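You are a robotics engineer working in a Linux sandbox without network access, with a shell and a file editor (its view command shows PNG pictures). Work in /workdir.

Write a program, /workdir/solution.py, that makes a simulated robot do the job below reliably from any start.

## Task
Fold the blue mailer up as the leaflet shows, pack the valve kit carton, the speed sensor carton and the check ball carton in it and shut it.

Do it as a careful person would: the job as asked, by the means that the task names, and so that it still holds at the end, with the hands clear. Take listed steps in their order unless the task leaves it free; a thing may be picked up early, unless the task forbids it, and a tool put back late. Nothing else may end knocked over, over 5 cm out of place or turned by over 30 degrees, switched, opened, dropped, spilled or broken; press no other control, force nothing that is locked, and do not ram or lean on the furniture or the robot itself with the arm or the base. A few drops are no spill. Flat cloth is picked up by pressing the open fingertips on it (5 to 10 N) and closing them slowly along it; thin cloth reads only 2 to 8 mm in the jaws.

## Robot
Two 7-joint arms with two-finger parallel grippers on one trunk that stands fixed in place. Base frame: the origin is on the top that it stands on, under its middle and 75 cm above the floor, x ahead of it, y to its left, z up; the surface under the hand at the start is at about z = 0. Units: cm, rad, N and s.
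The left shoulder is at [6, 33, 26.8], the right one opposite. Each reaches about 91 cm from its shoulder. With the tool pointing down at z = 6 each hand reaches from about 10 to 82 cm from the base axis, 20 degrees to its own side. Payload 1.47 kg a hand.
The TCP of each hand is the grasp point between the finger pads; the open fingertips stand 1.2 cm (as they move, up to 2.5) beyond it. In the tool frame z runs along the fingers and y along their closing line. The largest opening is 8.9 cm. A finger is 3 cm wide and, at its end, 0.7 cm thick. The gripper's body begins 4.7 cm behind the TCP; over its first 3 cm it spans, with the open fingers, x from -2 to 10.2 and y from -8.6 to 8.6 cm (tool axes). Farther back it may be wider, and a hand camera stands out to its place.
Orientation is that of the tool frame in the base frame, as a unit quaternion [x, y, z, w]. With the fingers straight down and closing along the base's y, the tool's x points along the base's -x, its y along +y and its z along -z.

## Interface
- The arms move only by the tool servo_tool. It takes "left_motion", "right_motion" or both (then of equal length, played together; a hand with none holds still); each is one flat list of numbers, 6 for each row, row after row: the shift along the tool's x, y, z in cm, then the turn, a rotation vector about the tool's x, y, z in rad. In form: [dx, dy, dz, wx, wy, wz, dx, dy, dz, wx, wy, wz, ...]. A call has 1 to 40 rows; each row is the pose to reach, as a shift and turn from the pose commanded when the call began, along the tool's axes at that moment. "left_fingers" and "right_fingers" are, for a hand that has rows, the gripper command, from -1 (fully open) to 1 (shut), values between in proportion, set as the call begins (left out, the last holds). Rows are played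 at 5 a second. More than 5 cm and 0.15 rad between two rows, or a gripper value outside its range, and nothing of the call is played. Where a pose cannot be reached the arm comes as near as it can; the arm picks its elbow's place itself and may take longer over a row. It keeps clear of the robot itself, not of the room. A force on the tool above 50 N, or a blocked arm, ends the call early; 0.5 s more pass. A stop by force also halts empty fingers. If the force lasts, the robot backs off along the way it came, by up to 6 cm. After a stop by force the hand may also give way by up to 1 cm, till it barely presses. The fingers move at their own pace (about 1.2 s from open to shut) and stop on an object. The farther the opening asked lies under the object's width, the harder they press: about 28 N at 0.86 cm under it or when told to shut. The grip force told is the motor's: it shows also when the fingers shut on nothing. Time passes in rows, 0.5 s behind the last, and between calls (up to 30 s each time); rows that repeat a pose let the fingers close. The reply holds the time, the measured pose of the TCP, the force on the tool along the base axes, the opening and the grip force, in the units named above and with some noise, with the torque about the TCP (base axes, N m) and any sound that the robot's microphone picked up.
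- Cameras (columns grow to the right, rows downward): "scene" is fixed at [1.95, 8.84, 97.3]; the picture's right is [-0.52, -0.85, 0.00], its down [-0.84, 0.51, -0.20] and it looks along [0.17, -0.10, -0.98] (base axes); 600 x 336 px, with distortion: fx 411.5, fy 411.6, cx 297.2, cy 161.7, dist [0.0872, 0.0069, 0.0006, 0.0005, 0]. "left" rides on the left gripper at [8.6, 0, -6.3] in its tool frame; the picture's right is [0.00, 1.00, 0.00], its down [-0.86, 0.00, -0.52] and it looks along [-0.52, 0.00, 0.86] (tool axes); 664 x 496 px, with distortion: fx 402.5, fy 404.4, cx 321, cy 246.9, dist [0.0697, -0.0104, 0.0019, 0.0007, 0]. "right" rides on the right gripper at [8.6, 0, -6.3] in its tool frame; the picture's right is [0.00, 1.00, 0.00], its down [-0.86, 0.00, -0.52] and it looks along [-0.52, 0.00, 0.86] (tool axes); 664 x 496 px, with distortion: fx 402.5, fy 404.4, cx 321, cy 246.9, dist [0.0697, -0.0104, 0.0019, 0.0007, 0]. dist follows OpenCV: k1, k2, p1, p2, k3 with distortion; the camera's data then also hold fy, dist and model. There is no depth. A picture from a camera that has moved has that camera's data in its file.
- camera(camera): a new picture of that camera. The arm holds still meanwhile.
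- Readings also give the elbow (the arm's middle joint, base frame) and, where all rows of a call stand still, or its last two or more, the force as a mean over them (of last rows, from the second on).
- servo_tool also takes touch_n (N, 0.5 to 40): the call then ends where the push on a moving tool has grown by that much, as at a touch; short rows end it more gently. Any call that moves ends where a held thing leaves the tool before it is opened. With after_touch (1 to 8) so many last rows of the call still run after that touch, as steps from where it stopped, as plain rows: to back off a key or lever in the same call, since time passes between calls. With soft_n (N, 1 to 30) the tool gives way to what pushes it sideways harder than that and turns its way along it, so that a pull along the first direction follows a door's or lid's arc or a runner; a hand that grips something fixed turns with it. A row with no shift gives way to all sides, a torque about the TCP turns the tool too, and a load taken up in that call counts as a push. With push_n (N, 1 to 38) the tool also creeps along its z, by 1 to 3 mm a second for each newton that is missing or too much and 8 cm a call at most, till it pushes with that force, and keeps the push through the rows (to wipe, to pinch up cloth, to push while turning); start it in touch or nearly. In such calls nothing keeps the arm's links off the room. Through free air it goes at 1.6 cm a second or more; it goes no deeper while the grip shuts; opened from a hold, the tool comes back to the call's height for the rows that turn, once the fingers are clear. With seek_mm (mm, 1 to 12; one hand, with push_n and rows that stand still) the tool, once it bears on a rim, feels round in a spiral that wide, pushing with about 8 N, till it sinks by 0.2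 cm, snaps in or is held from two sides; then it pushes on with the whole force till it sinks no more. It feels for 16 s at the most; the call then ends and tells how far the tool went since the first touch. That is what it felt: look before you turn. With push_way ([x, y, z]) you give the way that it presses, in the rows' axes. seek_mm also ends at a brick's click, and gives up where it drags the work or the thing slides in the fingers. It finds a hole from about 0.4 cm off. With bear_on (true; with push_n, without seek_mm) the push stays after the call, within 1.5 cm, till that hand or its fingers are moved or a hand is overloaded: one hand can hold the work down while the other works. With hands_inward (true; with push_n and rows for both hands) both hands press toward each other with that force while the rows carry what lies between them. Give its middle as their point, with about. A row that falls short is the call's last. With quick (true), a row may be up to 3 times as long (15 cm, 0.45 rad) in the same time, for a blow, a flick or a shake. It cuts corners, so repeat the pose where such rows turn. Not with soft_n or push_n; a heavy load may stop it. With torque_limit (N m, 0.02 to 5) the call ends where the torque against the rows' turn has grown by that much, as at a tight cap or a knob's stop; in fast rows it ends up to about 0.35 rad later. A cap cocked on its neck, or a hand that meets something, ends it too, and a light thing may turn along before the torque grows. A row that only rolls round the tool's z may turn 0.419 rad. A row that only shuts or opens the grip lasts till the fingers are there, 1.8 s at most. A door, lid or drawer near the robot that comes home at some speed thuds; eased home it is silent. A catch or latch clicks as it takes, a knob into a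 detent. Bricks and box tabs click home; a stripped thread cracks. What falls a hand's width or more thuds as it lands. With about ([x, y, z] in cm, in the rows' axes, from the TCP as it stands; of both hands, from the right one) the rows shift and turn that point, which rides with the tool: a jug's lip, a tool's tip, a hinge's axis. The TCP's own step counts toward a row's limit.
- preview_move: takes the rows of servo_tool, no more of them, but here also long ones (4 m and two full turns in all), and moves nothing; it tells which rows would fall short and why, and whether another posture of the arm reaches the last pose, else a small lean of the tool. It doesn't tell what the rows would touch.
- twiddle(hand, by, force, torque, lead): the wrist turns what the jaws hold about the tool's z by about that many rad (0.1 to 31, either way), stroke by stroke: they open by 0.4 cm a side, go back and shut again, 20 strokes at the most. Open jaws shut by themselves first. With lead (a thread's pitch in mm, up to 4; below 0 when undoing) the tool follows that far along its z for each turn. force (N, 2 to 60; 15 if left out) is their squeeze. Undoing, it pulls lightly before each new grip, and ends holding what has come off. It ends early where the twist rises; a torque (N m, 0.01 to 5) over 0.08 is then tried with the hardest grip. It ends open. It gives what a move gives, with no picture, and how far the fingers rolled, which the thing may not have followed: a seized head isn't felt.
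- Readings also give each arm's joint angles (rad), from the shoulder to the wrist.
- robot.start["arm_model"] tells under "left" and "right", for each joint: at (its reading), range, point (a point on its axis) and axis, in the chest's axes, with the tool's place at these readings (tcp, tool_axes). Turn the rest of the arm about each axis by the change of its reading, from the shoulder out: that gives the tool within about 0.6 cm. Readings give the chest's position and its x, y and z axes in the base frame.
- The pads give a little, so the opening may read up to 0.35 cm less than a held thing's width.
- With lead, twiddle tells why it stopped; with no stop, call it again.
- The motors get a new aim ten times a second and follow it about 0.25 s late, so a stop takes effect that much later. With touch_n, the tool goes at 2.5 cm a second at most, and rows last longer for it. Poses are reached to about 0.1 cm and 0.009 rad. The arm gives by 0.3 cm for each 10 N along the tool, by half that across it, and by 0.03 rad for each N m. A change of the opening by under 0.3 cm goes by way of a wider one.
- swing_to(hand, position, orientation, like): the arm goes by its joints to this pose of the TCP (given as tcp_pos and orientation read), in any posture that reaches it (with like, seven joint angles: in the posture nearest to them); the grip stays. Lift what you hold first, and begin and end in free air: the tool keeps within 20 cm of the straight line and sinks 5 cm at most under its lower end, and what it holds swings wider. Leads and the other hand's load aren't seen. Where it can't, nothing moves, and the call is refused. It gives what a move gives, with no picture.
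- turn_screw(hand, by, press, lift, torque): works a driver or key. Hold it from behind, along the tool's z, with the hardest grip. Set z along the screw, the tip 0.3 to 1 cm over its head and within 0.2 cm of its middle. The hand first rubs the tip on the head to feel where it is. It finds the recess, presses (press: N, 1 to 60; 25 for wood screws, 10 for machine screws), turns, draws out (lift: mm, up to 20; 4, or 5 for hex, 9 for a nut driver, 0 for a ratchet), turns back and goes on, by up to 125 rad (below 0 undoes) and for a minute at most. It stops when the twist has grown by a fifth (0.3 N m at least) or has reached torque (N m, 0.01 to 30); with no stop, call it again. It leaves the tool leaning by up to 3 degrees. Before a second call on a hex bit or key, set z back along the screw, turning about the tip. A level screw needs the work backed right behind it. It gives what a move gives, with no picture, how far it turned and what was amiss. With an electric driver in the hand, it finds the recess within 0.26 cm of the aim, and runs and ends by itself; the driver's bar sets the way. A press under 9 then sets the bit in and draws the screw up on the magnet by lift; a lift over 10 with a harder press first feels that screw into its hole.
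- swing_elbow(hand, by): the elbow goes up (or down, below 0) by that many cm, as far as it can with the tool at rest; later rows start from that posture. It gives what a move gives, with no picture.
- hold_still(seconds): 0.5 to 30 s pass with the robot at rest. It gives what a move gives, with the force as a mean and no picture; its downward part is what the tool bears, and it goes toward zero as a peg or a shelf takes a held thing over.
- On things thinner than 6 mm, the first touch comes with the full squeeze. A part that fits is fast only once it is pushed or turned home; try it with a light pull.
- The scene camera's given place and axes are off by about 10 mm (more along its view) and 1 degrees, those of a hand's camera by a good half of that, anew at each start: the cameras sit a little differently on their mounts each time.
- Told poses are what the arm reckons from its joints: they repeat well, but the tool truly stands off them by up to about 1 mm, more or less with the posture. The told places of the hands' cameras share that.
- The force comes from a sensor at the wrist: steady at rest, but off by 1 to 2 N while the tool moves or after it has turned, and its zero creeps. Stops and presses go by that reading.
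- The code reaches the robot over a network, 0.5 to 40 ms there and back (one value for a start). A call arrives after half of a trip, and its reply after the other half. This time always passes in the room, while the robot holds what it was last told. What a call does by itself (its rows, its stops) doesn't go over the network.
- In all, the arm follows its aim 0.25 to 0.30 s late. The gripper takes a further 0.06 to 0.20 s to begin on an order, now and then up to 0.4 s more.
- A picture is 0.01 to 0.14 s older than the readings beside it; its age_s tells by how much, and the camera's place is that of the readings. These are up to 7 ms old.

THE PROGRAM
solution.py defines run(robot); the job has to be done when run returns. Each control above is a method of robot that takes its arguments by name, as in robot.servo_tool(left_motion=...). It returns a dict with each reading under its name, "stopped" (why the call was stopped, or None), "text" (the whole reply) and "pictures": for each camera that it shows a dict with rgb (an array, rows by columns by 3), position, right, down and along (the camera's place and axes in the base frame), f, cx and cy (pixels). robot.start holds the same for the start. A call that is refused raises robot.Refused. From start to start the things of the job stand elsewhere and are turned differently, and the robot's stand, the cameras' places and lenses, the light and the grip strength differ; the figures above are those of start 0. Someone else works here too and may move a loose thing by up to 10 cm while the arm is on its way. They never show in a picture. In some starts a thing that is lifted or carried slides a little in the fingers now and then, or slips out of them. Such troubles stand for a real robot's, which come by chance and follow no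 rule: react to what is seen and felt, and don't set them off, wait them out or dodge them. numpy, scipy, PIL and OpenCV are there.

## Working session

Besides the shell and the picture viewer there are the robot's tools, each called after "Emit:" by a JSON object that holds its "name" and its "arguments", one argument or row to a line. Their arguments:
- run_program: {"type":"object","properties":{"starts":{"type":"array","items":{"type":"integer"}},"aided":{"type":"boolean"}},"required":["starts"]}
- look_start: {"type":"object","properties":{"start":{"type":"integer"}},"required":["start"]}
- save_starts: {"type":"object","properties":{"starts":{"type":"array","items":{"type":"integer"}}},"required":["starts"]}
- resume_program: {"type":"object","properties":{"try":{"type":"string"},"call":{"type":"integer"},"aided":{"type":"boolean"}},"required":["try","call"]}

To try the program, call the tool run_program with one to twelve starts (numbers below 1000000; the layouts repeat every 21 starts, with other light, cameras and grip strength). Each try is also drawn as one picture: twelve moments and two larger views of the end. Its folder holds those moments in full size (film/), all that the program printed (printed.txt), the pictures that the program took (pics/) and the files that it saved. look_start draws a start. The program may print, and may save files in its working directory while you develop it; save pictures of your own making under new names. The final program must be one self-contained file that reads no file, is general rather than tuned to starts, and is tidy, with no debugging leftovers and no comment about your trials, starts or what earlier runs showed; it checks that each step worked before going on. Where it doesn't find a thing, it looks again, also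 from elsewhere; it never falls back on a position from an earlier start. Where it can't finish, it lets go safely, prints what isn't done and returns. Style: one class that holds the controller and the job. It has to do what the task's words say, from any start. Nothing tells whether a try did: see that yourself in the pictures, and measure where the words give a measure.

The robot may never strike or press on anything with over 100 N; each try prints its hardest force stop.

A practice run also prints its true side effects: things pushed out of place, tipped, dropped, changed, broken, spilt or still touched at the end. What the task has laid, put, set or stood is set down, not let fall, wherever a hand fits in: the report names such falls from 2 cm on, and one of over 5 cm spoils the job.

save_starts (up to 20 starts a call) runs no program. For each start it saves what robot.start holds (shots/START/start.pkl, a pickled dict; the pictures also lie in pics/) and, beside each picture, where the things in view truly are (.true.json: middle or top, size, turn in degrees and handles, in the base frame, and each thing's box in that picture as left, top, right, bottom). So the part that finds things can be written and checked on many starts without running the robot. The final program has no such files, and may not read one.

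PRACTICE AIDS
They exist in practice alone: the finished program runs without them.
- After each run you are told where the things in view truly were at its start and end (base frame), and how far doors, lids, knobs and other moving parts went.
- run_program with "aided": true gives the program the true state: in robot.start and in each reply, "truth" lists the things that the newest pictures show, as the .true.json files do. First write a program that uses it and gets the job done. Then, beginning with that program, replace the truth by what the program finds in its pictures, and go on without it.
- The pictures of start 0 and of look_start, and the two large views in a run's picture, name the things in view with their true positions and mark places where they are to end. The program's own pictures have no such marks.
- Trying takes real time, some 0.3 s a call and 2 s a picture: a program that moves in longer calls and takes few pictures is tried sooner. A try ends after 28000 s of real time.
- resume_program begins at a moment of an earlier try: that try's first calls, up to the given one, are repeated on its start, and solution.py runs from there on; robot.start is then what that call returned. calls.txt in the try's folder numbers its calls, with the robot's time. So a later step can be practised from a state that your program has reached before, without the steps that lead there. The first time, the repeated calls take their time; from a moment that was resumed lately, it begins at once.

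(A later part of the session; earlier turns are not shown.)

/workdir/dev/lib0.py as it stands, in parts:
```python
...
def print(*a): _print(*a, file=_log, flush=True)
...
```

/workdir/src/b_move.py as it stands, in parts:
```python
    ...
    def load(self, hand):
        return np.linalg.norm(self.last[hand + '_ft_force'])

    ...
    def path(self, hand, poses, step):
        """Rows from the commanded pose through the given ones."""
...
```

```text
truly, at the start (base frame, cm): blue mailer middle [13.3, 14.4, 0.2], turned -108.0 degrees; valve kit carton middle [33.1, 47.9, 0.9], turned -45.0 degrees; blue mailer inside top [13.7, 14.2, 0.3], turned -108.0 degrees; check ball carton middle [10.4, -14.6, 0.8], turned -129.0 degrees; leaflet middle [51.3, 18.5, 13.3], turned -92.0 degrees; blue mailer tuck flap middle [37.1, 6.7, 0.2], turned to 0.0 degrees (shut 90.0, open 0.0); blue mailer lid middle [29.4, 9.2, 0.2], turned to 0.0 degrees (shut 90.0, open 0.0); blue mailer left lid wing middle [32.7, 19.2, 0.2], turned to 0.0 degrees (shut 90.0, open 0.0); blue mailer right lid wing middle [26.2, -0.8, 0.2], turned to 0.0 degrees (shut 90.0, open 0.0); blue mailer back wall middle [21.5, 11.7, 0.2], turned to -0.0 degrees (shut 90.0, open 0.0); blue mailer left back ear middle [24.8, 22.6, 0.2], turned to -0.0 degrees (shut 90.0, open 0.0); blue mailer right back ear middle [17.8, 1.0, 0.2], turned to -0.0 degrees (shut 90.0, open 0.0); blue mailer left outer wall middle [17.1, 26.3, 0.2], turned to 0.0 degrees (shut 90.0, open 0.0); blue mailer left wall top middle [18.2, 29.6, 0.2], turned to -0.0 degrees (shut 90.0, open 0.0); blue mailer left inner wall middle [19.2, 32.8, 0.2], turned to -0.0 degrees (shut 90.0, open 0.0); blue mailer right outer wall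 middle [9.5, 2.4, 0.2], turned to 0.0 degrees (shut 90.0, open 0.0)
truly, at the end (base frame, cm): blue mailer left wall top middle [24.8, 9.6, 6.5], turned to 81.0 degrees (shut 90.0, open 0.0); blue mailer left lid wing middle [24.9, 8.6, 3.9], turned to 94.0 degrees (shut 90.0, open 0.0); blue mailer lid middle [24.6, 0.6, 6.2], turned to 91.3 degrees (shut 90.0, open 0.0); blue mailer left inner wall middle [24.8, 9.2, 3.5], turned to 98.2 degrees (shut 90.0, open 0.0); blue mailer left outer wall middle [24.8, 9.9, 3.3], turned to 89.6 degrees (shut 90.0, open 0.0); blue mailer right wall top middle [24.4, -8.4, 6.5], turned to 81.1 degrees (shut 90.0, open 0.0); blue mailer front wall middle [19.2, 0.7, 3.3], turned to 89.1 degrees (shut 90.0, open 0.0); blue mailer tuck flap middle [19.5, 0.7, 3.2], turned to 88.3 degrees (shut 90.0, open 0.0); blue mailer right outer wall middle [24.4, -8.8, 3.3], turned to 89.6 degrees (shut 90.0, open 0.0); blue mailer right lid wing middle [24.5, -7.4, 3.9], turned to 95.9 degrees (shut 90.0, open 0.0); blue mailer right inner wall middle [24.4, -8.1, 3.5], turned to 98.1 degrees (shut 90.0, open 0.0); blue mailer back wall middle [29.9, 0.4, 3.3], turned to 91.2 degrees (shut 90.0, open 0.0); blue mailer right front ear middle [21.3, -8.4, 3.2], turned to 89.5 degrees (shut 90.0, open 0.0); leaflet middle [51.3, 18.5, 13.3], turned -92.0 degrees
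truly, parts that move: blue mailer tuck flap turns from 90 (shut) to 0 (open) degrees: 0 at the start, 0 to 113.7 on the way, 88.3 at the end; blue mailer lid turns from 90 (shut) to 0 (open) degrees: 0 at the start, -0.7 to 91.3 on the way, 91.3 at the end; blue mailer left lid wing turns from 90 (shut) to 0 (open) degrees: 0 at the start, 0 to 172 on the way, 94 at the end; blue mailer right lid wing turns from 90 (shut) to 0 (open) degrees: 0 at the start, 0 to 172 on the way, 95.9 at the end; blue mailer back wall turns from 90 (shut) to 0 (open) degrees: -0 at the start, -0 to 148 on the way, 91.2 at the end; blue mailer left back ear turns from 90 (shut) to 0 (open) degrees: -0 at the start, -28.5 to 147.2 on the way, 89.5 at the end; blue mailer right back ear turns from 90 (shut) to 0 (open) degrees: -0 at the start, -28.5 to 146.5 on the way, 89.5 at the end; blue mailer left outer wall turns from 90 (shut) to 0 (open) degrees: 0 at the start, 0 to 90.4 on the way, 89.6 at the end

start 166: the program ran to its end; ended at 780 s after 370 calls; force stops 0; side effects: none; picture: runs/107_start166/film.png
truly, at the start (base frame, cm): blue mailer middle [6.1, 17.2, 0.2], turned -89.0 degrees; valve kit carton middle [27.5, 46.5, 0.9], turned -143.0 degrees; blue mailer inside top [6.5, 17.2, 0.3], turned -89.0 degrees; check ball carton middle [16.0, -4.0, 0.8], turned 106.0 degrees; leaflet middle [51.0, 22.2, 13.3], turned -85.0 degrees; blue mailer tuck flap middle [31.0, 17.8, 0.2], turned to 0.0 degrees (shut 90.0, open 0.0); blue mailer lid middle [23.0, 17.6, 0.2], turned to 0.0 degrees (shut 90.0, open 0.0); blue mailer right back ear middle [14.7, 6.0, 0.2], turned to -0.0 degrees (shut 90.0, open 0.0); blue mailer left lid wing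 middle [22.8, 28.1, 0.2], turned to 0.0 degrees (shut 90.0, open 0.0)
truly, at the end (base frame, cm): blue mailer left wall top middle [24.8, 9.7, 6.5], turned to 81.5 degrees (shut 90.0, open 0.0); blue mailer left lid wing middle [24.9, 8.7, 3.9], turned to 94.2 degrees (shut 90.0, open 0.0); blue mailer lid middle [24.7, 0.7, 6.2], turned to 91.3 degrees (shut 90.0, open 0.0); blue mailer left inner wall middle [24.8, 9.4, 3.5], turned to 97.8 degrees (shut 90.0, open 0.0); blue mailer left front ear middle [21.7, 9.8, 3.2], turned to 89.5 degrees (shut 90.0, open 0.0); blue mailer left outer wall middle [24.8, 10.1, 3.3], turned to 89.6 degrees (shut 90.0, open 0.0); blue mailer right wall top middle [24.5, -8.3, 6.5], turned to 81.6 degrees (shut 90.0, open 0.0); blue mailer front wall middle [19.2, 0.8, 3.3], turned to 89.1 degrees (shut 90.0, open 0.0); blue mailer tuck flap middle [19.5, 0.8, 3.2], turned to 88.3 degrees (shut 90.0, open 0.0); blue mailer right outer wall middle [24.5, -8.6, 3.3], turned to 89.6 degrees (shut 90.0, open 0.0); blue mailer right lid wing middle [24.6, -7.3, 3.9], turned to 95.7 degrees (shut 90.0, open 0.0); blue mailer back wall middle [30.0, 0.6, 3.3], turned to 91.2 degrees (shut 90.0, open 0.0); blue mailer right inner wall middle [24.5, -7.9, 3.5], turned to 97.6 degrees (shut 90.0, open 0.0); blue mailer right front ear middle [21.5, -8.2, 3.2], turned to 89.5 degrees (shut 90.0, open 0.0); leaflet middle [51.0, 22.2, 13.3], turned -85.0 degrees
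truly, parts that move: blue mailer tuck flap turns from 90 (shut) to 0 (open) degrees: 0 at the start, 0 to 116 on the way, 88.3 at the end; blue mailer lid turns from 90 (shut) to 0 (open) degrees: 0 at the start, -0.8 to 91.3 on the way, 91.3 at the end; blue mailer right back ear turns from 90 (shut) to 0 (open) degrees: -0 at the start, -31.2 to 146.7 on the way, 89.5 at the end; blue mailer left lid wing turns from 90 (shut) to 0 (open) degrees: 0 at the start, 0 to 172 on the way, 94.2 at the end; blue mailer left back ear turns from 90 (shut) to 0 (open) degrees: -0 at the start, -31.2 to 147.5 on the way, 89.5 at the end; blue mailer back wall turns from 90 (shut) to 0 (open) degrees: -0 at the start, -0 to 148.8 on the way, 91.2 at the end; blue mailer left inner wall turns from 90 (shut) to 0 (open) degrees: -0 at the start, -0 to 109.8 on the way, 97.8 at the end; blue mailer right inner wall turns from 90 (shut) to 0 (open) degrees: -0 at the start, -0 to 110.7 on the way, 97.6 at the end

start 167: the program ran to its end; ended at 833 s after 390 calls; force stops 0; side effects: none; picture: runs/107_start167/film.png
truly, at the start (base frame, cm): blue mailer middle [8.0, 16.7, 0.2], turned -98.0 degrees; valve kit carton middle [24.2, 47.5, 0.9], turned -54.0 degrees; blue mailer inside top [8.4, 16.7, 0.3], turned -98.0 degrees; speed sensor carton middle [34.9, -1.3, 0.9], turned 91.0 degrees; check ball carton middle [31.2, -11.4, 0.8], turned 122.0 degrees; leaflet middle [50.6, 16.9, 13.3], turned -83.0 degrees; blue mailer tuck flap middle [32.7, 13.4, 0.2], turned to 0.0 degrees (shut 90.0, open 0.0); blue mailer lid middle [24.8, 14.4, 0.2], turned to 0.0 degrees (shut 90.0, open 0.0); blue mailer right lid wing middle [23.4, 4.0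, 0.2], turned to 0.0 degrees (shut 90.0, open 0.0); blue mailer left lid wing middle [26.2, 24.9, 0.2], turned to 0.0 degrees (shut 90.0, open 0.0); blue mailer back wall middle [16.5, 15.6, 0.2], turned to -0.0 degrees (shut 90.0, open 0.0); blue mailer right back ear middle [14.8, 4.3, 0.2], turned to -0.0 degrees (shut 90.0, open 0.0); blue mailer left back ear middle [17.9, 26.9, 0.2], turned to -0.0 degrees (shut 90.0, open 0.0); blue mailer left inner wall middle [10.6, 36.0, 0.2], turned to -0.0 degrees (shut 90.0, open 0.0)
truly, at the end (base frame, cm): blue mailer left wall top middle [24.8, 9.4, 6.5], turned to 83.1 degrees (shut 90.0, open 0.0); blue mailer left lid wing middle [24.9, 8.4, 3.9], turned to 94.3 degrees (shut 90.0, open 0.0); blue mailer lid middle [24.6, 0.4, 6.2], turned to 91.3 degrees (shut 90.0, open 0.0); blue mailer left inner wall middle [24.8, 9.1, 3.4], turned to 96.2 degrees (shut 90.0, open 0.0); blue mailer left front ear middle [21.8, 9.5, 3.2], turned to 89.5 degrees (shut 90.0, open 0.0); blue mailer left outer wall middle [24.8, 9.8, 3.3], turned to 89.6 degrees (shut 90.0, open 0.0); blue mailer right wall top middle [24.4, -8.6, 6.5], turned to 81.8 degrees (shut 90.0, open 0.0); blue mailer front wall middle [19.2, 0.5, 3.3], turned to 89.1 degrees (shut 90.0, open 0.0); blue mailer tuck flap middle [19.5, 0.5, 3.2], turned to 88.3 degrees (shut 90.0, open 0.0); blue mailer right outer wall middle [24.4, -8.9, 3.3], turned to 89.6 degrees (shut 90.0, open 0.0); blue mailer back wall middle [29.9, 0.3, 3.3], turned to 91.2 degrees (shut 90.0, open 0.0); blue mailer right lid wing middle [24.5, -7.5, 3.9], turned to 96.8 degrees (shut 90.0, open 0.0); blue mailer right inner wall middle [24.4, -8.2, 3.5], turned to 97.4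 degrees (shut 90.0, open 0.0); blue mailer right front ear middle [21.4, -8.5, 3.2], turned to 89.5 degrees (shut 90.0, open 0.0); leaflet middle [50.6, 16.9, 13.3], turned -83.0 degrees
truly, parts that move: blue mailer tuck flap turns from 90 (shut) to 0 (open) degrees: 0 at the start, -0.1 to 112.5 on the way, 88.3 at the end; blue mailer lid turns from 90 (shut) to 0 (open) degrees: 0 at the start, -0.7 to 91.3 on the way, 91.3 at the end; blue mailer right lid wing turns from 90 (shut) to 0 (open) degrees: 0 at the start, 0 to 172 on the way, 96.8 at the end; blue mailer left lid wing turns from 90 (shut) to 0 (open) degrees: 0 at the start, -0.1 to 172 on the way, 94.3 at the end; blue mailer back wall turns from 90 (shut) to 0 (open) degrees: -0 at the start, -0.1 to 148.3 on the way, 91.2 at the end; blue mailer right back ear turns from 90 (shut) to 0 (open) degrees: -0 at the start, -29.5 to 147.5 on the way, 89.5 at the end; blue mailer left back ear turns from 90 (shut) to 0 (open) degrees: -0 at the start, -11.1 to 146.6 on the way, 89.5 at the end; blue mailer left inner wall turns from 90 (shut) to 0 (open) degrees: -0 at the start, -0 to 109.9 on the way, 96.2 at the end

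start 168: the program ran to its end; ended at 804 s after 391 calls; force stops 0; side effects: none; picture: runs/107_start168/film.png
truly, at the start (base frame, cm): blue mailer middle [13.0, -0.9, 0.2], turned -92.0 degrees; valve kit carton middle [23.6, 23.8, 0.9], turned -110.0 degrees; blue mailer inside top [13.4, -0.9, 0.3], turned -92.0 degrees; speed sensor carton middle [32.5, -20.9, 0.9], turned 63.0 degrees; check ball carton middle [23.1, -22.9, 0.8], turned 168.0 degrees; leaflet middle [51.6, 3.6, 13.3], turned -95.0 degrees; blue mailer tuck flap middle [38.0, -1.7, 0.2], turned to 0.0 degrees (shut 90.0, open 0.0); blue mailer left lid wing middle [30.3, 9.1, 0.2], turned to 0.0 degrees (shut 90.0, open 0.0); blue mailer lid middle [29.9, -1.4, 0.2], turned to 0.0 degrees (shut 90.0, open 0.0); blue mailer left back ear middle [21.8, 10.2, 0.2], turned to -0.0 degrees (shut 90.0, open 0.0); blue mailer right lid wing middle [29.6, -11.9, 0.2], turned to 0.0 degrees (shut 90.0, open 0.0); blue mailer back wall middle [21.6, -1.2, 0.2], turned to -0.0 degrees (shut 90.0, open 0.0); blue mailer right back ear middle [21.0, -12.5, 0.2], turned to -0.0 degrees (shut 90.0, open 0.0); blue mailer left outer wall middle [13.4, 11.6, 0.2], turned to 0.0 degrees (shut 90.0, open 0.0); blue mailer left wall top middle [13.5, 15.1, 0.2], turned to -0.0 degrees (shut 90.0, open 0.0); blue mailer right inner wall middle [12.4, -20.3, 0.2], turned to -0.0 degrees (shut 90.0, open 0.0)
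truly, at the end (base frame, cm): blue mailer left wall top middle [24.9, 9.5, 6.5], turned to 80.7 degrees (shut 90.0, open 0.0); blue mailer left lid wing middle [25.0, 8.6, 3.9], turned to 94.3 degrees (shut 90.0, open 0.0); blue mailer lid middle [24.8, 0.5, 6.2], turned to 91.3 degrees (shut 90.0, open 0.0); blue mailer left inner wall middle [24.9, 9.2, 3.5], turned to 98.6 degrees (shut 90.0, open 0.0); blue mailer left outer wall middle [24.9, 9.9, 3.3], turned to 89.6 degrees (shut 90.0, open 0.0); blue mailer left front ear middle [21.9, 9.6, 3.2], turned to 89.5 degrees (shut 90.0, open 0.0); blue mailer right wall top middle [24.6, -8.5, 6.5], turned to 81.6 degrees (shut 90.0, open 0.0); blue mailer front wall middle [19.3, 0.6, 3.3], turned to 89.1 degrees (shut 90.0, open 0.0); blue mailer tuck flap middle [19.6, 0.6, 3.2], turned to 88.3 degrees (shut 90.0, open 0.0); blue mailer right outer wall middle [24.6, -8.8, 3.3], turned to 89.6 degrees (shut 90.0, open 0.0); blue mailer back wall middle [30.1, 0.4, 3.3], turned to 91.2 degrees (shut 90.0, open 0.0); blue mailer right lid wing middle [24.7, -7.4, 3.9], turned to 96.3 degrees (shut 90.0, open 0.0); blue mailer right inner wall middle [24.6, -8.1, 3.5], turned to 97.6 degrees (shut 90.0, open 0.0); blue mailer right front ear middle [21.5, -8.4, 3.2], turned to 89.5 degrees (shut 90.0, open 0.0); leaflet middle [51.6, 3.6, 13.3], turned -95.0 degrees
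truly, parts that move: blue mailer tuck flap turns from 90 (shut) to 0 (open) degrees: 0 at the start, -0.1 to 113.9 on the way, 88.3 at the end; blue mailer left lid wing turns from 90 (shut) to 0 (open) degrees: 0 at the start, -0.1 to 172 on the way, 94.3 at the end; blue mailer lid turns from 90 (shut) to 0 (open) degrees: 0 at the start, -0.9 to 91.3 on the way, 91.3 at the end; blue mailer left back ear turns from 90 (shut) to 0 (open) degrees: -0 at the start, -29.3 to 145.8 on the way, 89.5 at the end; blue mailer right lid wing turns from 90 (shut) to 0 (open) degrees: 0 at the start, 0 to 172 on the way, 96.3 at the end; blue mailer back wall turns from 90 (shut) to 0 (open) degrees: -0 at the start, -0 to 148.3 on the way, 91.2 at the end; blue mailer right back ear turns from 90 (shut) to 0 (open) degrees: -0 at the start, -29.3 to 147 on the way, 89.5 at the end; blue mailer left outer wall turns from 90 (shut) to 0 (open) degrees: 0 at the start, 0 to 90.4 on the way, 89.6 at the end

start 169: the program ran to its end; ended at 799 s after 373 calls; force stops 0; side effects: none; picture: runs/107_start169/film.png
truly, at the start (base frame, cm): blue mailer middle [12.8, 11.1, 0.2], turned -93.0 degrees; valve kit carton middle [35.3, 51.9, 0.9], turned -10.0 degrees; blue mailer inside top [13.2, 11.1, 0.3], turned -93.0 degrees; speed sensor carton middle [9.3, -19.6, 0.9], turned -83.0 degrees; check ball carton middle [17.1, -22.8, 0.8], turned -149.0 degrees; leaflet middle [51.4, 17.5, 13.3], turned -92.0 degrees; blue mailer tuck flap middle [37.7, 9.6, 0.2], turned to 0.0 degrees (shut 90.0, open 0.0); blue mailer lid middle [29.7, 10.1, 0.2], turned to 0.0 degrees (shut 90.0, open 0.0); blue mailer right lid wing middle [29.1, -0.4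, 0.2], turned to 0.0 degrees (shut 90.0, open 0.0); blue mailer left lid wing middle [30.3, 20.6, 0.2], turned to 0.0 degrees (shut 90.0, open 0.0); blue mailer back wall middle [21.3, 10.6, 0.2], turned to -0.0 degrees (shut 90.0, open 0.0); blue mailer right back ear middle [20.5, -0.8, 0.2], turned to -0.0 degrees (shut 90.0, open 0.0); blue mailer left back ear middle [21.8, 21.9, 0.2], turned to -0.0 degrees (shut 90.0, open 0.0); blue mailer left inner wall middle [13.9, 30.5, 0.2], turned to -0.0 degrees (shut 90.0, open 0.0); blue mailer left wall top middle [13.7, 27.0, 0.2], turned to -0.0 degrees (shut 90.0, open 0.0); blue mailer right outer wall middle [12.1, -1.4, 0.2], turned to 0.0 degrees (shut 90.0, open 0.0)
truly, at the end (base frame, cm): blue mailer left wall top middle [24.9, 9.4, 6.5], turned to 81.0 degrees (shut 90.0, open 0.0); blue mailer left lid wing middle [25.0, 8.4, 3.9], turned to 94.1 degrees (shut 90.0, open 0.0); blue mailer lid middle [24.8, 0.4, 6.2], turned to 91.3 degrees (shut 90.0, open 0.0); blue mailer left inner wall middle [24.9, 9.0, 3.5], turned to 98.3 degrees (shut 90.0, open 0.0); blue mailer left outer wall middle [24.9, 9.7, 3.3], turned to 89.6 degrees (shut 90.0, open 0.0); blue mailer right wall top middle [24.6, -8.6, 6.5], turned to 81.7 degrees (shut 90.0, open 0.0); blue mailer front wall middle [19.3, 0.5, 3.3], turned to 89.1 degrees (shut 90.0, open 0.0); blue mailer tuck flap middle [19.6, 0.5, 3.2], turned to 88.3 degrees (shut 90.0, open 0.0); blue mailer right outer wall middle [24.6, -9.0, 3.3], turned to 89.6 degrees (shut 90.0, open 0.0); blue mailer right lid wing middle [24.8, -7.5, 3.9], turned to 97.7 degrees (shut 90.0, open 0.0); blue mailer back wall middle [30.1, 0.3, 3.3], turned to 91.2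 degrees (shut 90.0, open 0.0); blue mailer right inner wall middle [24.7, -8.2, 3.5], turned to 97.6 degrees (shut 90.0, open 0.0); blue mailer right front ear middle [21.6, -8.6, 3.2], turned to 89.5 degrees (shut 90.0, open 0.0); leaflet middle [51.4, 17.5, 13.3], turned -92.0 degrees
truly, parts that move: blue mailer tuck flap turns from 90 (shut) to 0 (open) degrees: 0 at the start, -0.1 to 110.3 on the way, 88.3 at the end; blue mailer lid turns from 90 (shut) to 0 (open) degrees: 0 at the start, -1 to 91.3 on the way, 91.3 at the end; blue mailer right lid wing turns from 90 (shut) to 0 (open) degrees: 0 at the start, 0 to 172 on the way, 97.7 at the end; blue mailer left lid wing turns from 90 (shut) to 0 (open) degrees: 0 at the start, 0 to 172 on the way, 94.1 at the end; blue mailer back wall turns from 90 (shut) to 0 (open) degrees: -0 at the start, -0 to 148.1 on the way, 91.2 at the end; blue mailer right back ear turns from 90 (shut) to 0 (open) degrees: -0 at the start, -29.5 to 147.2 on the way, 89.5 at the end; blue mailer left back ear turns from 90 (shut) to 0 (open) degrees: -0 at the start, -29.5 to 146.5 on the way, 89.5 at the end; blue mailer left inner wall turns from 90 (shut) to 0 (open) degrees: -0 at the start, -0 to 109 on the way, 98.3 at the end

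start 170: the program ran to its end; ended at 777 s after 374 calls; force stops 0; side effects: none; picture: runs/107_start170/film.png
truly, at the start (base frame, cm): blue mailer middle [11.5, 16.3, 0.2], turned -101.0 degrees; valve kit carton middle [28.3, 40.2, 0.9], turned 177.0 degrees; blue mailer inside top [11.9, 16.3, 0.3], turned -101.0 degrees; speed sensor carton middle [31.8, -6.4, 0.9], turned -177.0 degrees; check ball carton middle [7.5, -21.1, 0.8], turned 20.0 degrees; leaflet middle [50.9, 8.9, 13.3], turned -86.0 degrees; blue mailer tuck flap middle [36.0, 11.5, 0.2], turned to 0.0 degrees (shut 90.0, open 0.0); blue mailer lid middle [28.2, 13.1, 0.2], turned to 0.0 degrees (shut 90.0, open 0.0); blue mailer right lid wing middle [26.1, 2.7, 0.2], turned to 0.0 degrees (shut 90.0, open 0.0); blue mailer left lid wing middle [30.2, 23.4, 0.2], turned to 0.0 degrees (shut 90.0, open 0.0); blue mailer back wall middle [19.9, 14.7, 0.2], turned to -0.0 degrees (shut 90.0, open 0.0); blue mailer right back ear middle [17.6, 3.6, 0.2], turned to -0.0 degrees (shut 90.0, open 0.0); blue mailer left back ear middle [22.0, 25.9, 0.2], turned to -0.0 degrees (shut 90.0, open 0.0); blue mailer left inner wall middle [15.3, 35.4, 0.2], turned to -0.0 degrees (shut 90.0, open 0.0); blue mailer right outer wall middle [9.1, 4.1, 0.2], turned to 0.0 degrees (shut 90.0, open 0.0); blue mailer right wall top middle [8.4, 0.7, 0.2], turned to -0.0 degrees (shut 90.0, open 0.0)
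truly, at the end (base frame, cm): blue mailer left wall top middle [25.1, 9.7, 6.5], turned to 81.1 degrees (shut 90.0, open 0.0); blue mailer left lid wing middle [25.2, 8.7, 3.9], turned to 94.0 degrees (shut 90.0, open 0.0); blue mailer lid middle [24.9, 0.6, 6.2], turned to 91.3 degrees (shut 90.0, open 0.0); blue mailer left inner wall middle [25.1, 9.3, 3.5], turned to 98.1 degrees (shut 90.0, open 0.0); blue mailer left front ear middle [22.0, 9.7, 3.2], turned to 89.5 degrees (shut 90.0, open 0.0); blue mailer left outer wall middle [25.1, 10.0, 3.3], turned to 89.6 degrees (shut 90.0, open 0.0); blue mailer right wall top middle [24.6, -8.4, 6.5], turned to 81.2 degrees (shut 90.0, open 0.0); blue mailer front wall middle [19.4, 0.8, 3.3], turned to 89.2 degrees (shut 90.0, open 0.0); blue mailer tuck flap middle [19.7, 0.8, 3.2], turned to 88.2 degrees (shut 90.0, open 0.0); blue mailer right outer wall middle [24.6, -8.7, 3.3], turned to 89.6 degrees (shut 90.0, open 0.0); blue mailer right lid wing middle [24.8, -7.4, 3.9], turned to 95.1 degrees (shut 90.0, open 0.0); blue mailer right inner wall middle [24.7, -8.0, 3.5], turned to 98.0 degrees (shut 90.0, open 0.0); blue mailer back wall middle [30.2, 0.5, 3.3], turned to 91.2 degrees (shut 90.0, open 0.0); blue mailer right front ear middle [21.6, -8.3, 3.2], turned to 89.5 degrees (shut 90.0, open 0.0); leaflet middle [50.9, 8.9, 13.3], turned -86.0 degrees
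truly, parts that move: blue mailer tuck flap turns from 90 (shut) to 0 (open) degrees: 0 at the start, 0 to 115.1 on the way, 88.2 at the end; blue mailer lid turns from 90 (shut) to 0 (open) degrees: 0 at the start, -0.6 to 91.4 on the way, 91.3 at the end; blue mailer right lid wing turns from 90 (shut) to 0 (open) degrees: 0 at the start, 0 to 172 on the way, 95.1 at the end; blue mailer left lid wing turns from 90 (shut) to 0 (open) degrees: 0 at the start, 0 to 172 on the way, 94 at the end; blue mailer back wall turns from 90 (shut) to 0 (open) degrees: -0 at the start, -0 to 148.4 on the way, 91.2 at the end; blue mailer right back ear turns from 90 (shut) to 0 (open) degrees: -0 at the start, -29.6 to 147.4 on the way, 89.5 at the end; blue mailer left back ear turns from 90 (shut) to 0 (open) degrees: -0 at the start, -29.6 to 145.5 on the way, 89.5 at the end; blue mailer left inner wall turns from 90 (shut) to 0 (open) degrees: -0 at the start, -0 to 109.8 on the way, 98.1 at the end
```

```bash
cd /workdir && md5sum solution.py; for d in runs/107_start*; do echo "== $d: $(cat $d/printed.txt | head -5)"; done; cat dev/sheet.py; python3 dev/sheet.py 107; ls runs/107_start159
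```

```text
3c3154a037e155da3b2895252336eb11  solution.py
== runs/107_start159: 
== runs/107_start160: 
== runs/107_start161: 
== runs/107_start162: 
== runs/107_start163: 
== runs/107_start164: 
== runs/107_start165: 
== runs/107_start166: 
== runs/107_start167: 
== runs/107_start168: 
== runs/107_start169: 
== runs/107_start170: 
"""sheet.py RUN: for each start, the first hand picture after packing (tray from above) and the last picture"""
import sys, glob, json, os, numpy as np
from PIL import Image, ImageDraw
run = sys.argv[1]; tiles = []
for d in sorted(glob.glob(f'/workdir/runs/{run}_start*'), key=lambda p: int(p.split('start')[-1])):
    pics = sorted(p for p in glob.glob(d + '/pics/*.png') if 'scene' not in p)
    def cam(p): return json.load(open(p[:-4] + '.json'))
    over = [p for p in pics if abs(cam(p)['position'][1]) < 4 and abs(cam(p)['right'][1]) > .9 and cam(p)['position'][2] < 25]
    row = []
    for p in (over[-1] if over else pics[-2], pics[-1]):
        im = Image.open(p).convert('RGB').resize((250, 187)); ImageDraw.Draw(im).text((3, 3), d.split('start')[-1] + ' ' + os.path.basename(p), fill=(255, 255, 0)); row.append(np.array(im))
    tiles.append(np.hstack(row))
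while len(tiles) % 3: tiles.append(np.zeros_like(tiles[0]))
Image.fromarray(np.vstack([np.hstack(tiles[k:k + 3]) for k in range(0, len(tiles), 3)])).save('/workdir/tmp/sheet.png')
calls.txt
film
film.png
pics
printed.txt
solution.py
```

View /workdir/tmp/sheet.png

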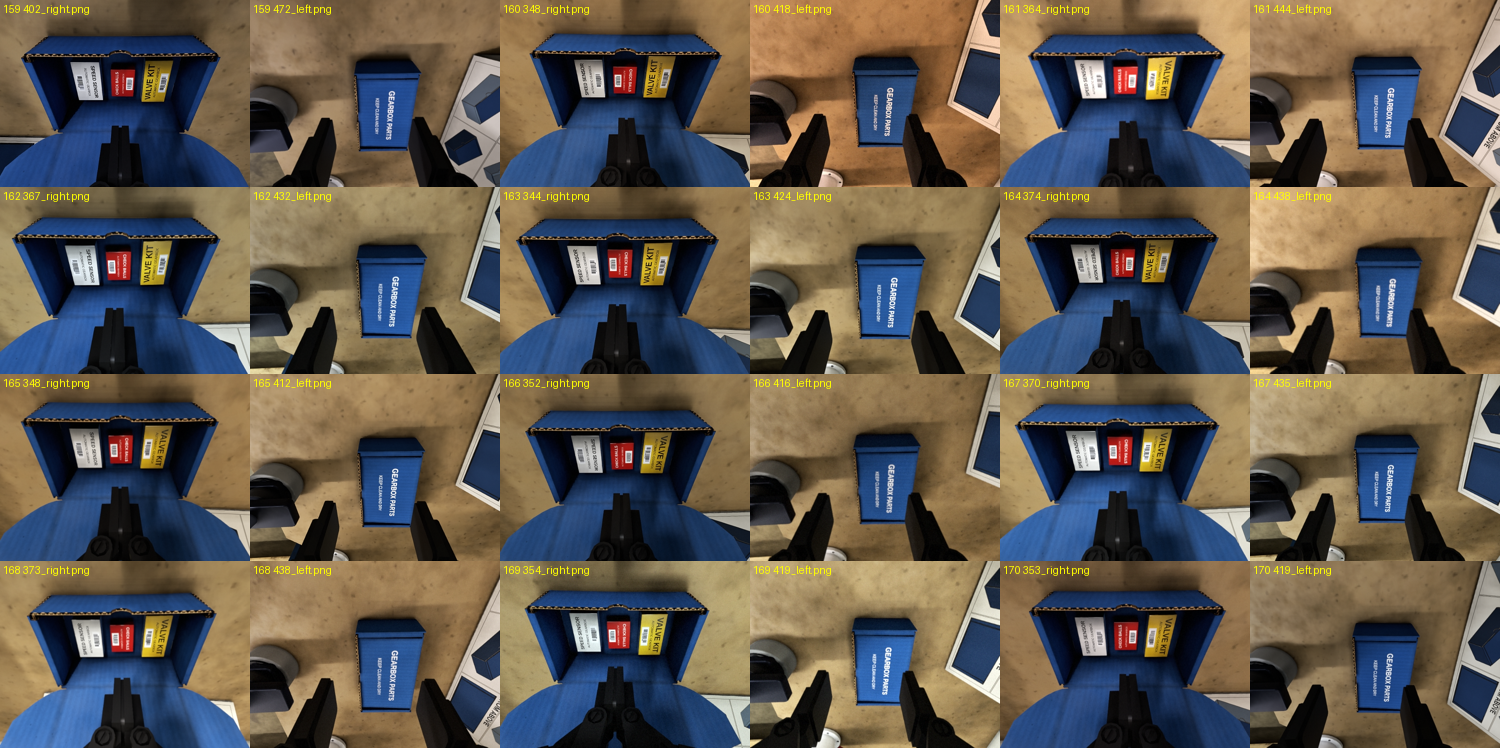

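```bash
cd /workdir && mkdir -p bak/107 && cp src/*.py bak/107/ && cp solution.py bak/solution_107.py; for d in runs/107_start*; do echo "== $d: thud $(grep -c -i thud $d/calls.txt) left-the-tool $(grep -c 'left the tool' $d/calls.txt)"; done; head -5 runs/107_start159/calls.txt | cut -c1-300; grep -i -E "stop|heard" runs/107_start159/calls.txt | cut -c1-200 | head -40
```

```text
== runs/107_start159: thud 0 left-the-tool 0
== runs/107_start160: thud 0 left-the-tool 0
== runs/107_start161: thud 0 left-the-tool 0
== runs/107_start162: thud 0 left-the-tool 0
== runs/107_start163: thud 0 left-the-tool 0
== runs/107_start164: thud 0 left-the-tool 0
== runs/107_start165: thud 0 left-the-tool 0
== runs/107_start166: thud 0 left-the-tool 0
== runs/107_start167: thud 0 left-the-tool 0
== runs/107_start168: thud 0 left-the-tool 0
== runs/107_start169: thud 0 left-the-tool 0
== runs/107_start170: thud 0 left-the-tool 0
1 2.9 s swing_to
2 6.8 s servo_tool
3 10.7 s swing_to
4 12.3 s servo_tool
5 12.3 s camera
```

```bash
cd /workdir && cat src/d_cartons.py; cat dev/pics.py
```

```text
    # ---------------------------------------------------------------- cartons

    @staticmethod
    def corners(carton):
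        half = np.array([(1, 1), (1, -1), (-1, -1), (-1, 1)]) * carton['size'][:2] / 2
        return carton['place'] + half @ turn(0, 0, carton['yaw'])[:2, :2].T

    def room(self, points, without):
        """How far these points stay from every loose carton but one."""
        room = 99.
        for name, carton in self.cartons.items():
            if name != without and name not in self.packed:
                offsets = (points[:, :2] - carton['place']) @ turn(0, 0, carton['yaw'])[:2, :2]
                room = min(room, np.linalg.norm(np.maximum(abs(offsets) - carton['size'][:2] / 2, 0), axis=1).min())
        return room

    @staticmethod
    def grasp_pose(place, camera, lean, width, height=0.):
        """The pose that holds a carton low down by its sides, with the gripper leaning to its camera's side."""
        axes = tool(camera, lean, camera)
        return vec(*place, height + .2 + 1.5 * abs(polar(lean)[1])) - axes @ fingertip(width), axes

    def awkwardness(self, hand, name, place, camera, lean, width):
        """What speaks against a grasp: the arm's reach, the robot's own parts, the leaflet and other cartons."""
        point, axes = self.grasp_pose(place, camera, lean, width)
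        wrist = (point - 28 * axes[:, 2])[:2] - SHOULDER[hand]
        cost = 2 * max(0, 23 - np.linalg.norm(wrist)) + .3 * max(0, abs(wrap(camera - bearing(*wrist))) - 150)
        spread = min(width + 2.6, WIDE) / 2
        # Balls round the fingers, knuckles, camera and wrist: x, y and z in the tool frame, and radius.
        parts = np.array([(0, spread + .6, 1, 1.6), (0, -spread - .6, 1, 1.6),
                          (0, spread + 1.2, -5, 3.4), (0, -spread - 1.2, -5, 3.4),
                          (7.5, 0, -7, 3.3), (0, 0, -14, 5.5), (0, 0, -22, 5.5), (0, 0, -30, 6)])
        centres, radii = point + parts[:, :3] @ axes.T, parts[:, 3]
        for post, radius in (((0, 0), 5.5), ((4, 0), 4), (SHOULDER['left'], 7.5), (SHOULDER['right'], 7.5)):
            cost += 2 * max(0, (radii + radius - np.linalg.norm(centres[:, :2] - post, axis=1)).max())
        cost += 3 * max(0, (centres[:, 0] + radii - LEAFLET - centres[:, 2] / 2).max())
        cost += 2.5 * sum(np.linalg.norm(place - where) < 1.5 and abs(wrap(camera - way)) < 20 and abs(lean - tilt) < 10
                          for where, way, tilt in self.failed_grasps)
        fingers = np.concatenate([centres[:2] + k * axes[:, 0] for k in (-1.3, 0, 1.3)])
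        return cost + 3 * max(0, 1.2 - self.room(fingers, name))

    @staticmethod
    def hand_for(carton):
        return 'left' if carton['place'][1] > 0 else 'right'

    def packing_grasp(self, name, carton):
        """Cost, hand, camera bearing, lean and width of the best grasp with which a carton can go into the tray."""
        hand, width = self.hand_for(carton), carton['size'][1]
        return min((self.awkwardness(hand, name, carton['place'], camera, 8, width), hand, camera, 8, width)
                   for camera in (carton['yaw'], carton['yaw'] + 180))

    def any_grasp(self, name, carton):
        """The same for the best grasp of all."""
        hand, options = self.hand_for(carton), []
        for quarter, lean in itertools.product(range(4), (0, 8, 16, 24, 30, -12, -24)):
            camera, width = carton['yaw'] + 90 * quarter, carton['size'][1 - quarter % 2]
            cost = self.awkwardness(hand, name, carton['place'], camera, lean, width)
            options.append((cost + abs(lean) / 20 + 1.5 * (quarter % 2), hand, camera, lean, width))
        return min(options)

    def parking_place(self, name, hand, camera, lean, width):
        """Place and camera bearing for setting a held carton down beside the work, handy for packing."""
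        held = self.cartons[name]
        card = self.place(self.state, RIM_PANEL, RIM_POINT)[:, :2]
        options = []
        places = itertools.product(np.arange(27, 35, 1.5), np.arange(32, 38.1, 1.5))
        for (x, y), bearing_there in itertools.product(places, range(0, 360, 30)):
            there = dict(held, place=vec(x, y * SIDE[hand]), yaw=held['yaw'] + bearing_there - camera)
            corners = self.corners(there)
            if abs(corners[:, 1]).min() < WORK_WIDTH + .3 or corners[:, 0].max() > LEAFLET - 1.5:
                continue
            rim = np.concatenate([corners, (corners + np.roll(corners, 1, 0)) / 2, [there['place']]])
            cost = (self.awkwardness(hand, name, there['place'], bearing_there, lean, width)
                    + self.packing_grasp(name, there)[0] + 2 * max(0, 3.4 - self.room(rim, name))
                    + 3 * max(0, 4 - cKDTree(card).query(rim)[0].min()) - .04 * x)
            options.append((cost, bearing_there, there))
        return min(options, key=lambda option: option[0])[1:]

    def stand_by(self, hand):
        self.travel(hand, (vec(30, 30 * SIDE[hand], 26), SIDEWAYS[hand]))

    def find_carton(self, name):
        """Look for a carton that is not where it was: first from above the hands, then all over the table."""
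        views = []
        for hand in sorted(SIDE, key=lambda hand: self.aim[hand][0][2]):
            point, axes = self.aim[hand]
            self.go(hand, (vec(*point[:2], max(point[2], 28)), axes), step=3)
            views.append(self.picture(hand))
            if name in self.note_cartons(views[-1:]):
                return
        for x, y, z, camera in SURVEY:
            self.travel_both({hand: (vec(x, y * s, max(z, 28)), tool(camera * s)) for hand, s in SIDE.items()})
            views += [self.picture(hand) for hand in SIDE]
            if name in self.note_cartons(views[-2:]):
                return
        if name not in self.note_cartons(views, ASLANT):
            raise RuntimeError(f'the {name} carton is not to be found')

    def pick(self, name, choose):
        """Grip a carton on the table with the grasp that choose gives. Returns that grasp, or None."""
        before = self.cartons[name]
        _, hand, camera, lean, width = choose(name, before)
        if self.aim[OTHER[hand]][0][1] * SIDE[OTHER[hand]] < 26:
            self.stand_by(OTHER[hand])
        opening = min(width + 2.6, WIDE)
        self.travel(hand, self.grasp_pose(before['place'], camera, lean, width, 11), gap=opening)
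        self.unwind(hand)
        if name not in self.note_cartons([self.picture(hand)]):
            point, axes = self.aim[hand]
            self.go(hand, (point + vec(*polar(camera), 1) * 4, axes))
            if name not in self.note_cartons([self.picture(hand)], ASLANT):
                self.failed_grasps.append((before['place'], camera, lean))
                self.find_carton(name)
                return None
        carton = self.cartons[name]
        twist = wrap(2 * (carton['yaw'] - before['yaw'])) / 2
        shift = np.linalg.norm(carton['place'] - before['place'])
        if shift > 1.5 or abs(twist) > 12 or any(carton['size'] != before['size']):
            return None
        camera += twist
        self.go(hand, self.grasp_pose(carton['place'], camera, lean, width, 3.2), step=2.5)
        if self.go(hand, self.grasp_pose(carton['place'], camera, lean, width, .05), step=.5, touch_n=5):
            self.lift(hand, .5)
        if abs(self.grip(hand, width - .6, 5) - width) < .4:
            return hand, camera, lean, width
        self.failed_grasps.append((carton['place'], camera, lean))
        self.grip(hand, opening)
        self.lift(hand, 10)
        return None

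    def transport(self, hand, width, poses, lowest=-.3):
        """Carry a carton through poses and set it down, the fingertips sinking no farther than lowest. If the way
        is blocked it is set down there, and if it comes down on a wall it is taken back. Returns whether it arrived."""
        def held():
            return self.gap(hand) > width - .35

        try:
            arrived = not self.go(hand, *poses, step=2.5, holding=True)
        except RuntimeError:
            arrived = False
        if held():
            self.lift(hand, lowest - self.tip_height(hand), step=.3, touch_n=2.5, holding=True)
        if held() and self.tip_height(hand) > 5 and len(poses) > 1:
            self.transport(hand, width, poses[-2::-1])
            raise RuntimeError('the carton came down on a wall')
        arrived = arrived and held()
        self.grip(hand, min(width + .6, WIDE), 3)
        self.lift(hand, 2.5)
        return arrived

    def park(self, name):
        """Move a carton to the side, clear of the work."""
        for _ in range(GRASPS):
            grasp = self.pick(name, self.any_grasp)
            if grasp:
                hand, camera, lean, width = grasp
                bearing_there, there = self.parking_place(name, *grasp)
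                raised = self.moved(hand, (0, 0, CARRY_HEIGHT))
                above, low = (self.grasp_pose(there['place'], bearing_there, lean, width, z) for z in (CARRY_HEIGHT, 2))
                arrived = self.transport(hand, width, [raised, *self.arc(hand, raised, above), low])
                self.lift(hand, 9, step=3)
                if arrived:
                    self.cartons[name] = there
                    self.note_cartons([self.picture(hand)])
                    return
                self.find_carton(name)
        raise RuntimeError(f'the {name} carton could not be moved')

    def in_the_way(self):
        """The cartons that lie where the mailer is to be worked on, those farthest forward first."""
        names = [name for name, carton in self.cartons.items() if abs(self.corners(carton)[:, 1]).min() < WORK_WIDTH
                 or abs(carton['place'][1]) < WORK_WIDTH]
        return sorted(names, key=lambda name: -self.cartons[name]['place'][0])

    def approach_tray(self, hand):
        self.stand_by(OTHER[hand])
        self.travel(hand, self.at((-2, 24 * SIDE[hand], 19), FORWARD))
        self.look(hand, (-2, 9 * SIDE[hand], 14), FORWARD)

    def shift_tray(self, hand, y):
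        """Slide the finished tray sideways by the wall on the hand's side."""
        self.approach_tray(hand)
        self.take_side_wall(hand, 4.3)
        self.slide(hand, 25, y)
        self.let_go(hand)
        self.trace(hand, [(-2, 26 * SIDE[hand], 19)], FORWARD, step=3)

    def fetch(self, name):
        """Slide the tray away from a carton that has come to lie close by, and park that."""
        hand = self.hand_for(self.cartons[name])
        self.shift_tray(hand, -14 * SIDE[hand])
        self.find_carton(name)
        self.park(name)

    def nudge(self, hand, u, start, end):
        """Push the side of a carton in the tray from one v to another with the shut fingers."""
        way = np.sign(end - start)
        start, end = np.clip((start - 1.9 * way, end - 1.3 * way), -7.3, 7.3)
        axes = turn(2.5 * max(start, end, key=abs), 0, 0) @ PACKING
        self.trace(hand, [(u, start, 9), (u, start, 4.5)], axes)
        if not self.trace(hand, [(u, start, .9)], axes, step=.5, touch_n=5):
            self.trace(hand, [(u, end, .9)], axes, step=.5, touch_n=5)
        self.go(hand, self.moved(hand, (0, -.4 * way, .3)), self.moved(hand, (0, -.4 * way, 8)), step=3)

    def arrange(self, hand, name, v):
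        """Bring a carton in the tray to v, out of the way of the wings. Returns whether it is in the tray."""
        for tries_left in (2, 1, 0):
            self.trace(hand, [(-2, 0, 13)], PACKING, step=3, gap=0)
            view = self.picture(hand)
            self.locate([view], {})
            points = self.spot_in_tray(view, name)
            if len(points) < 500:
                return False
            low, high = points[:, 1].min(), points[:, 1].max()
            room = max(0, WING_ROOM - (high - low) / 2)
            shift = np.clip(v, -room, room) - (low + high) / 2
            if abs(shift) < .5 or not tries_left:
                return True
            side = low if shift > 0 else high
            self.nudge(hand, np.clip(points[:, 0].mean(), -2, 1.5), side, side + shift)

    def put_in(self, name, v):
        """Carry a carton into the tray, as near to v as the gripper fits. It counts as packed if it got that far."""
        if abs(self.cartons[name]['place'][1]) < 26:
            self.fetch(name)
        elif self.packing_grasp(name, self.cartons[name])[0] > 4:
            self.park(name)
        if abs(self.state['y']) > 3:
            self.shift_tray('left' if self.state['y'] < 0 else 'right', 0)
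        grasp = self.pick(name, self.packing_grasp)
        if not grasp:
            return
        hand, _, _, width = grasp
        s, v = SIDE[hand], np.clip(v, -2.5, 2.5)
        raised = self.moved(hand, (0, 0, CARRY_HEIGHT))
        way = self.arc(hand, raised, self.at((1.5, 22 * s, 3), tool(180), width))
        way += [self.at(point, PACKING, width)
                for point in ((.4, 15 * s, 2.8), (.4, 13.5 * s, OVER_WALL), (.4, v, OVER_WALL), (.4, v, 4.5))]
        # Between the other two cartons there is room only for the fingers' thin ends.
        self.transport(hand, width, [raised, *way], 1.45 if len(self.packed) == 2 else -.3)
        x, y, _ = self.aim[hand][0]
        if s * y < 20:
            self.packed.append(name)
            self.cartons[name]['place'] = vec(x, 14 * s)    # where to look if it is not in the tray after all
        self.lift(hand, max(0, 11 - self.tip_height(hand)), step=3)
        if name not in self.packed:
            self.find_carton(name)

    def pack(self, name, v):
        """Set a carton in the tray, push it the rest of the way to v and see that it is there."""
        if name in self.packed:
            self.approach_tray(self.hand_for(self.cartons[name]))
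        for _ in range(GRASPS):
            if name not in self.packed:
                self.put_in(name, v)
            if name in self.packed:
                hand = self.hand_for(self.cartons[name])
                s = SIDE[hand]
                if not self.arrange(hand, name, v):
                    self.packed.remove(name)
                self.go(hand, self.at((-2, 14 * s, 14), PACKING), self.at((1.5, 22 * s, 17), tool(180)), step=3)
            if name in self.packed:
                return
        raise RuntimeError(f'the {name} carton could not be packed')

"""pics.py RUN START from to [cols]: contact sheet of the program's pictures"""
import sys, glob, os, numpy as np
from PIL import Image, ImageDraw
run, s, a, b = sys.argv[1], sys.argv[2], int(sys.argv[3]), int(sys.argv[4]); cols = int(sys.argv[5]) if len(sys.argv) > 5 else 6
w = 1500 // cols; h = w * 3 // 4; tiles = []
for p in sorted(glob.glob(f'/workdir/runs/{run}_start{s}/pics/*.png')):
    if a <= int(os.path.basename(p).split('_')[0]) <= b:
        im = Image.open(p).convert('RGB').resize((w, h)); ImageDraw.Draw(im).text((3, 3), os.path.basename(p)[:-4], fill=(255, 255, 0)); tiles.append(np.array(im))
while len(tiles) % cols: tiles.append(np.zeros_like(tiles[0]))
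Image.fromarray(np.vstack([np.hstack(tiles[k:k + cols]) for k in range(0, len(tiles), cols)])).save('/workdir/tmp/sheet.png')
```

```bash
cd /workdir && python3 - <<'E'
import glob, json, os
for d in sorted(glob.glob('runs/107_start*')):
    out=[]
    for p in sorted(glob.glob(d+'/pics/*.json')):
        if 'scene' in p or 'true' in p: continue
        c=json.load(open(p)); n=os.path.basename(p)[:-5]
        out.append(f"{n[:3]}{n[4]}({c['position'][0]:.0f},{c['position'][1]:.0f},{c['position'][2]:.0f})")
    print(d[-3:], len(out), ' '.join(out) if d[-3:] in ('159','165') else '')
E
```

```text
159 63 000l(30,-8,40) 000r(-2,-73,37) 007l(44,24,38) 008r(44,-24,38) 010l(26,26,34) 011r(26,-26,34) 015l(34,15,20) 027l(33,42,21) 029l(26,11,26) 030r(36,-31,26) 046l(17,14,23) 047r(17,-4,23) 050l(37,18,26) 051r(37,-8,26) 053l(24,27,25) 054r(24,-17,25) 058l(29,26,23) 080r(24,-17,24) 090r(22,-25,24) 100r(22,-25,24) 102r(22,-25,24) 112r(26,-23,24) 120l(16,25,28) 131l(16,25,28) 146l(18,27,28) 152r(25,-19,24) 158l(24,21,23) 164l(24,19,23) 170l(24,19,23) 175l(22,17,24) 182r(24,-21,23) 187r(24,-18,23) 193r(24,-18,23) 204r(19,-14,25) 213l(18,14,22) 216r(19,-14,25) 222l(20,14,9) 223r(20,-8,19) 253l(19,14,25) 275r(13,-2,22) 282l(33,43,19) 294l(13,-0,20) 300l(13,-0,21) 307r(20,-52,16) 316r(33,-22,17) 318r(33,-24,19) 328r(13,-0,20) 333r(14,-9,22) 343r(13,-12,33) 345r(20,-21,20) 354r(40,-29,21) 358r(14,5,22) 369r(25,-38,19) 381r(13,0,20) 387r(13,0,20) 390r(30,-41,19) 402r(13,0,20) 407r(22,-21,24) 420l(23,22,29) 433l(22,21,24) 441r(23,-22,29) 455r(25,-30,28) 472l(22,20,30)
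160 56 
161 59 
162 61 
163 55 
164 60 
165 56 000l(36,46,38) 000r(37,8,31) 008l(44,24,38) 009r(44,-24,38) 012l(26,26,34) 013r(26,-26,34) 017r(26,-3,20) 028r(41,-29,20) 031r(17,-7,19) 043r(35,-33,19) 047l(39,28,26) 048r(26,-14,26) 064l(17,14,23) 065r(17,-4,23) 068l(37,18,26) 069r(37,-8,26) 071l(24,27,25) 072r(24,-17,25) 076l(29,26,23) 097r(24,-17,24) 107r(22,-25,24) 117r(22,-25,24) 119r(22,-25,24) 128r(26,-23,24) 136l(17,25,28) 147l(17,25,28) 156l(18,27,28) 161r(25,-20,24) 168l(24,21,23) 173l(24,19,23) 179l(24,19,23) 184l(22,17,24) 191r(24,-21,23) 197r(24,-19,23) 202r(24,-19,23) 214r(19,-14,25) 222l(18,14,22) 226r(19,-14,25) 231l(20,14,9) 232r(20,-9,19) 262l(19,14,25) 285r(13,-2,21) 292l(26,54,19) 304l(13,-0,20) 310l(13,-0,20) 316r(25,-39,19) 328r(13,-0,20) 334r(13,-0,20) 337r(35,-33,19) 348r(14,-0,20) 353r(22,-22,24) 360l(23,22,29) 374l(22,21,24) 381r(23,-22,29) 396r(24,-30,28) 412l(22,20,30)
166 56 
167 62 
168 60 
169 58 
170 57 
```

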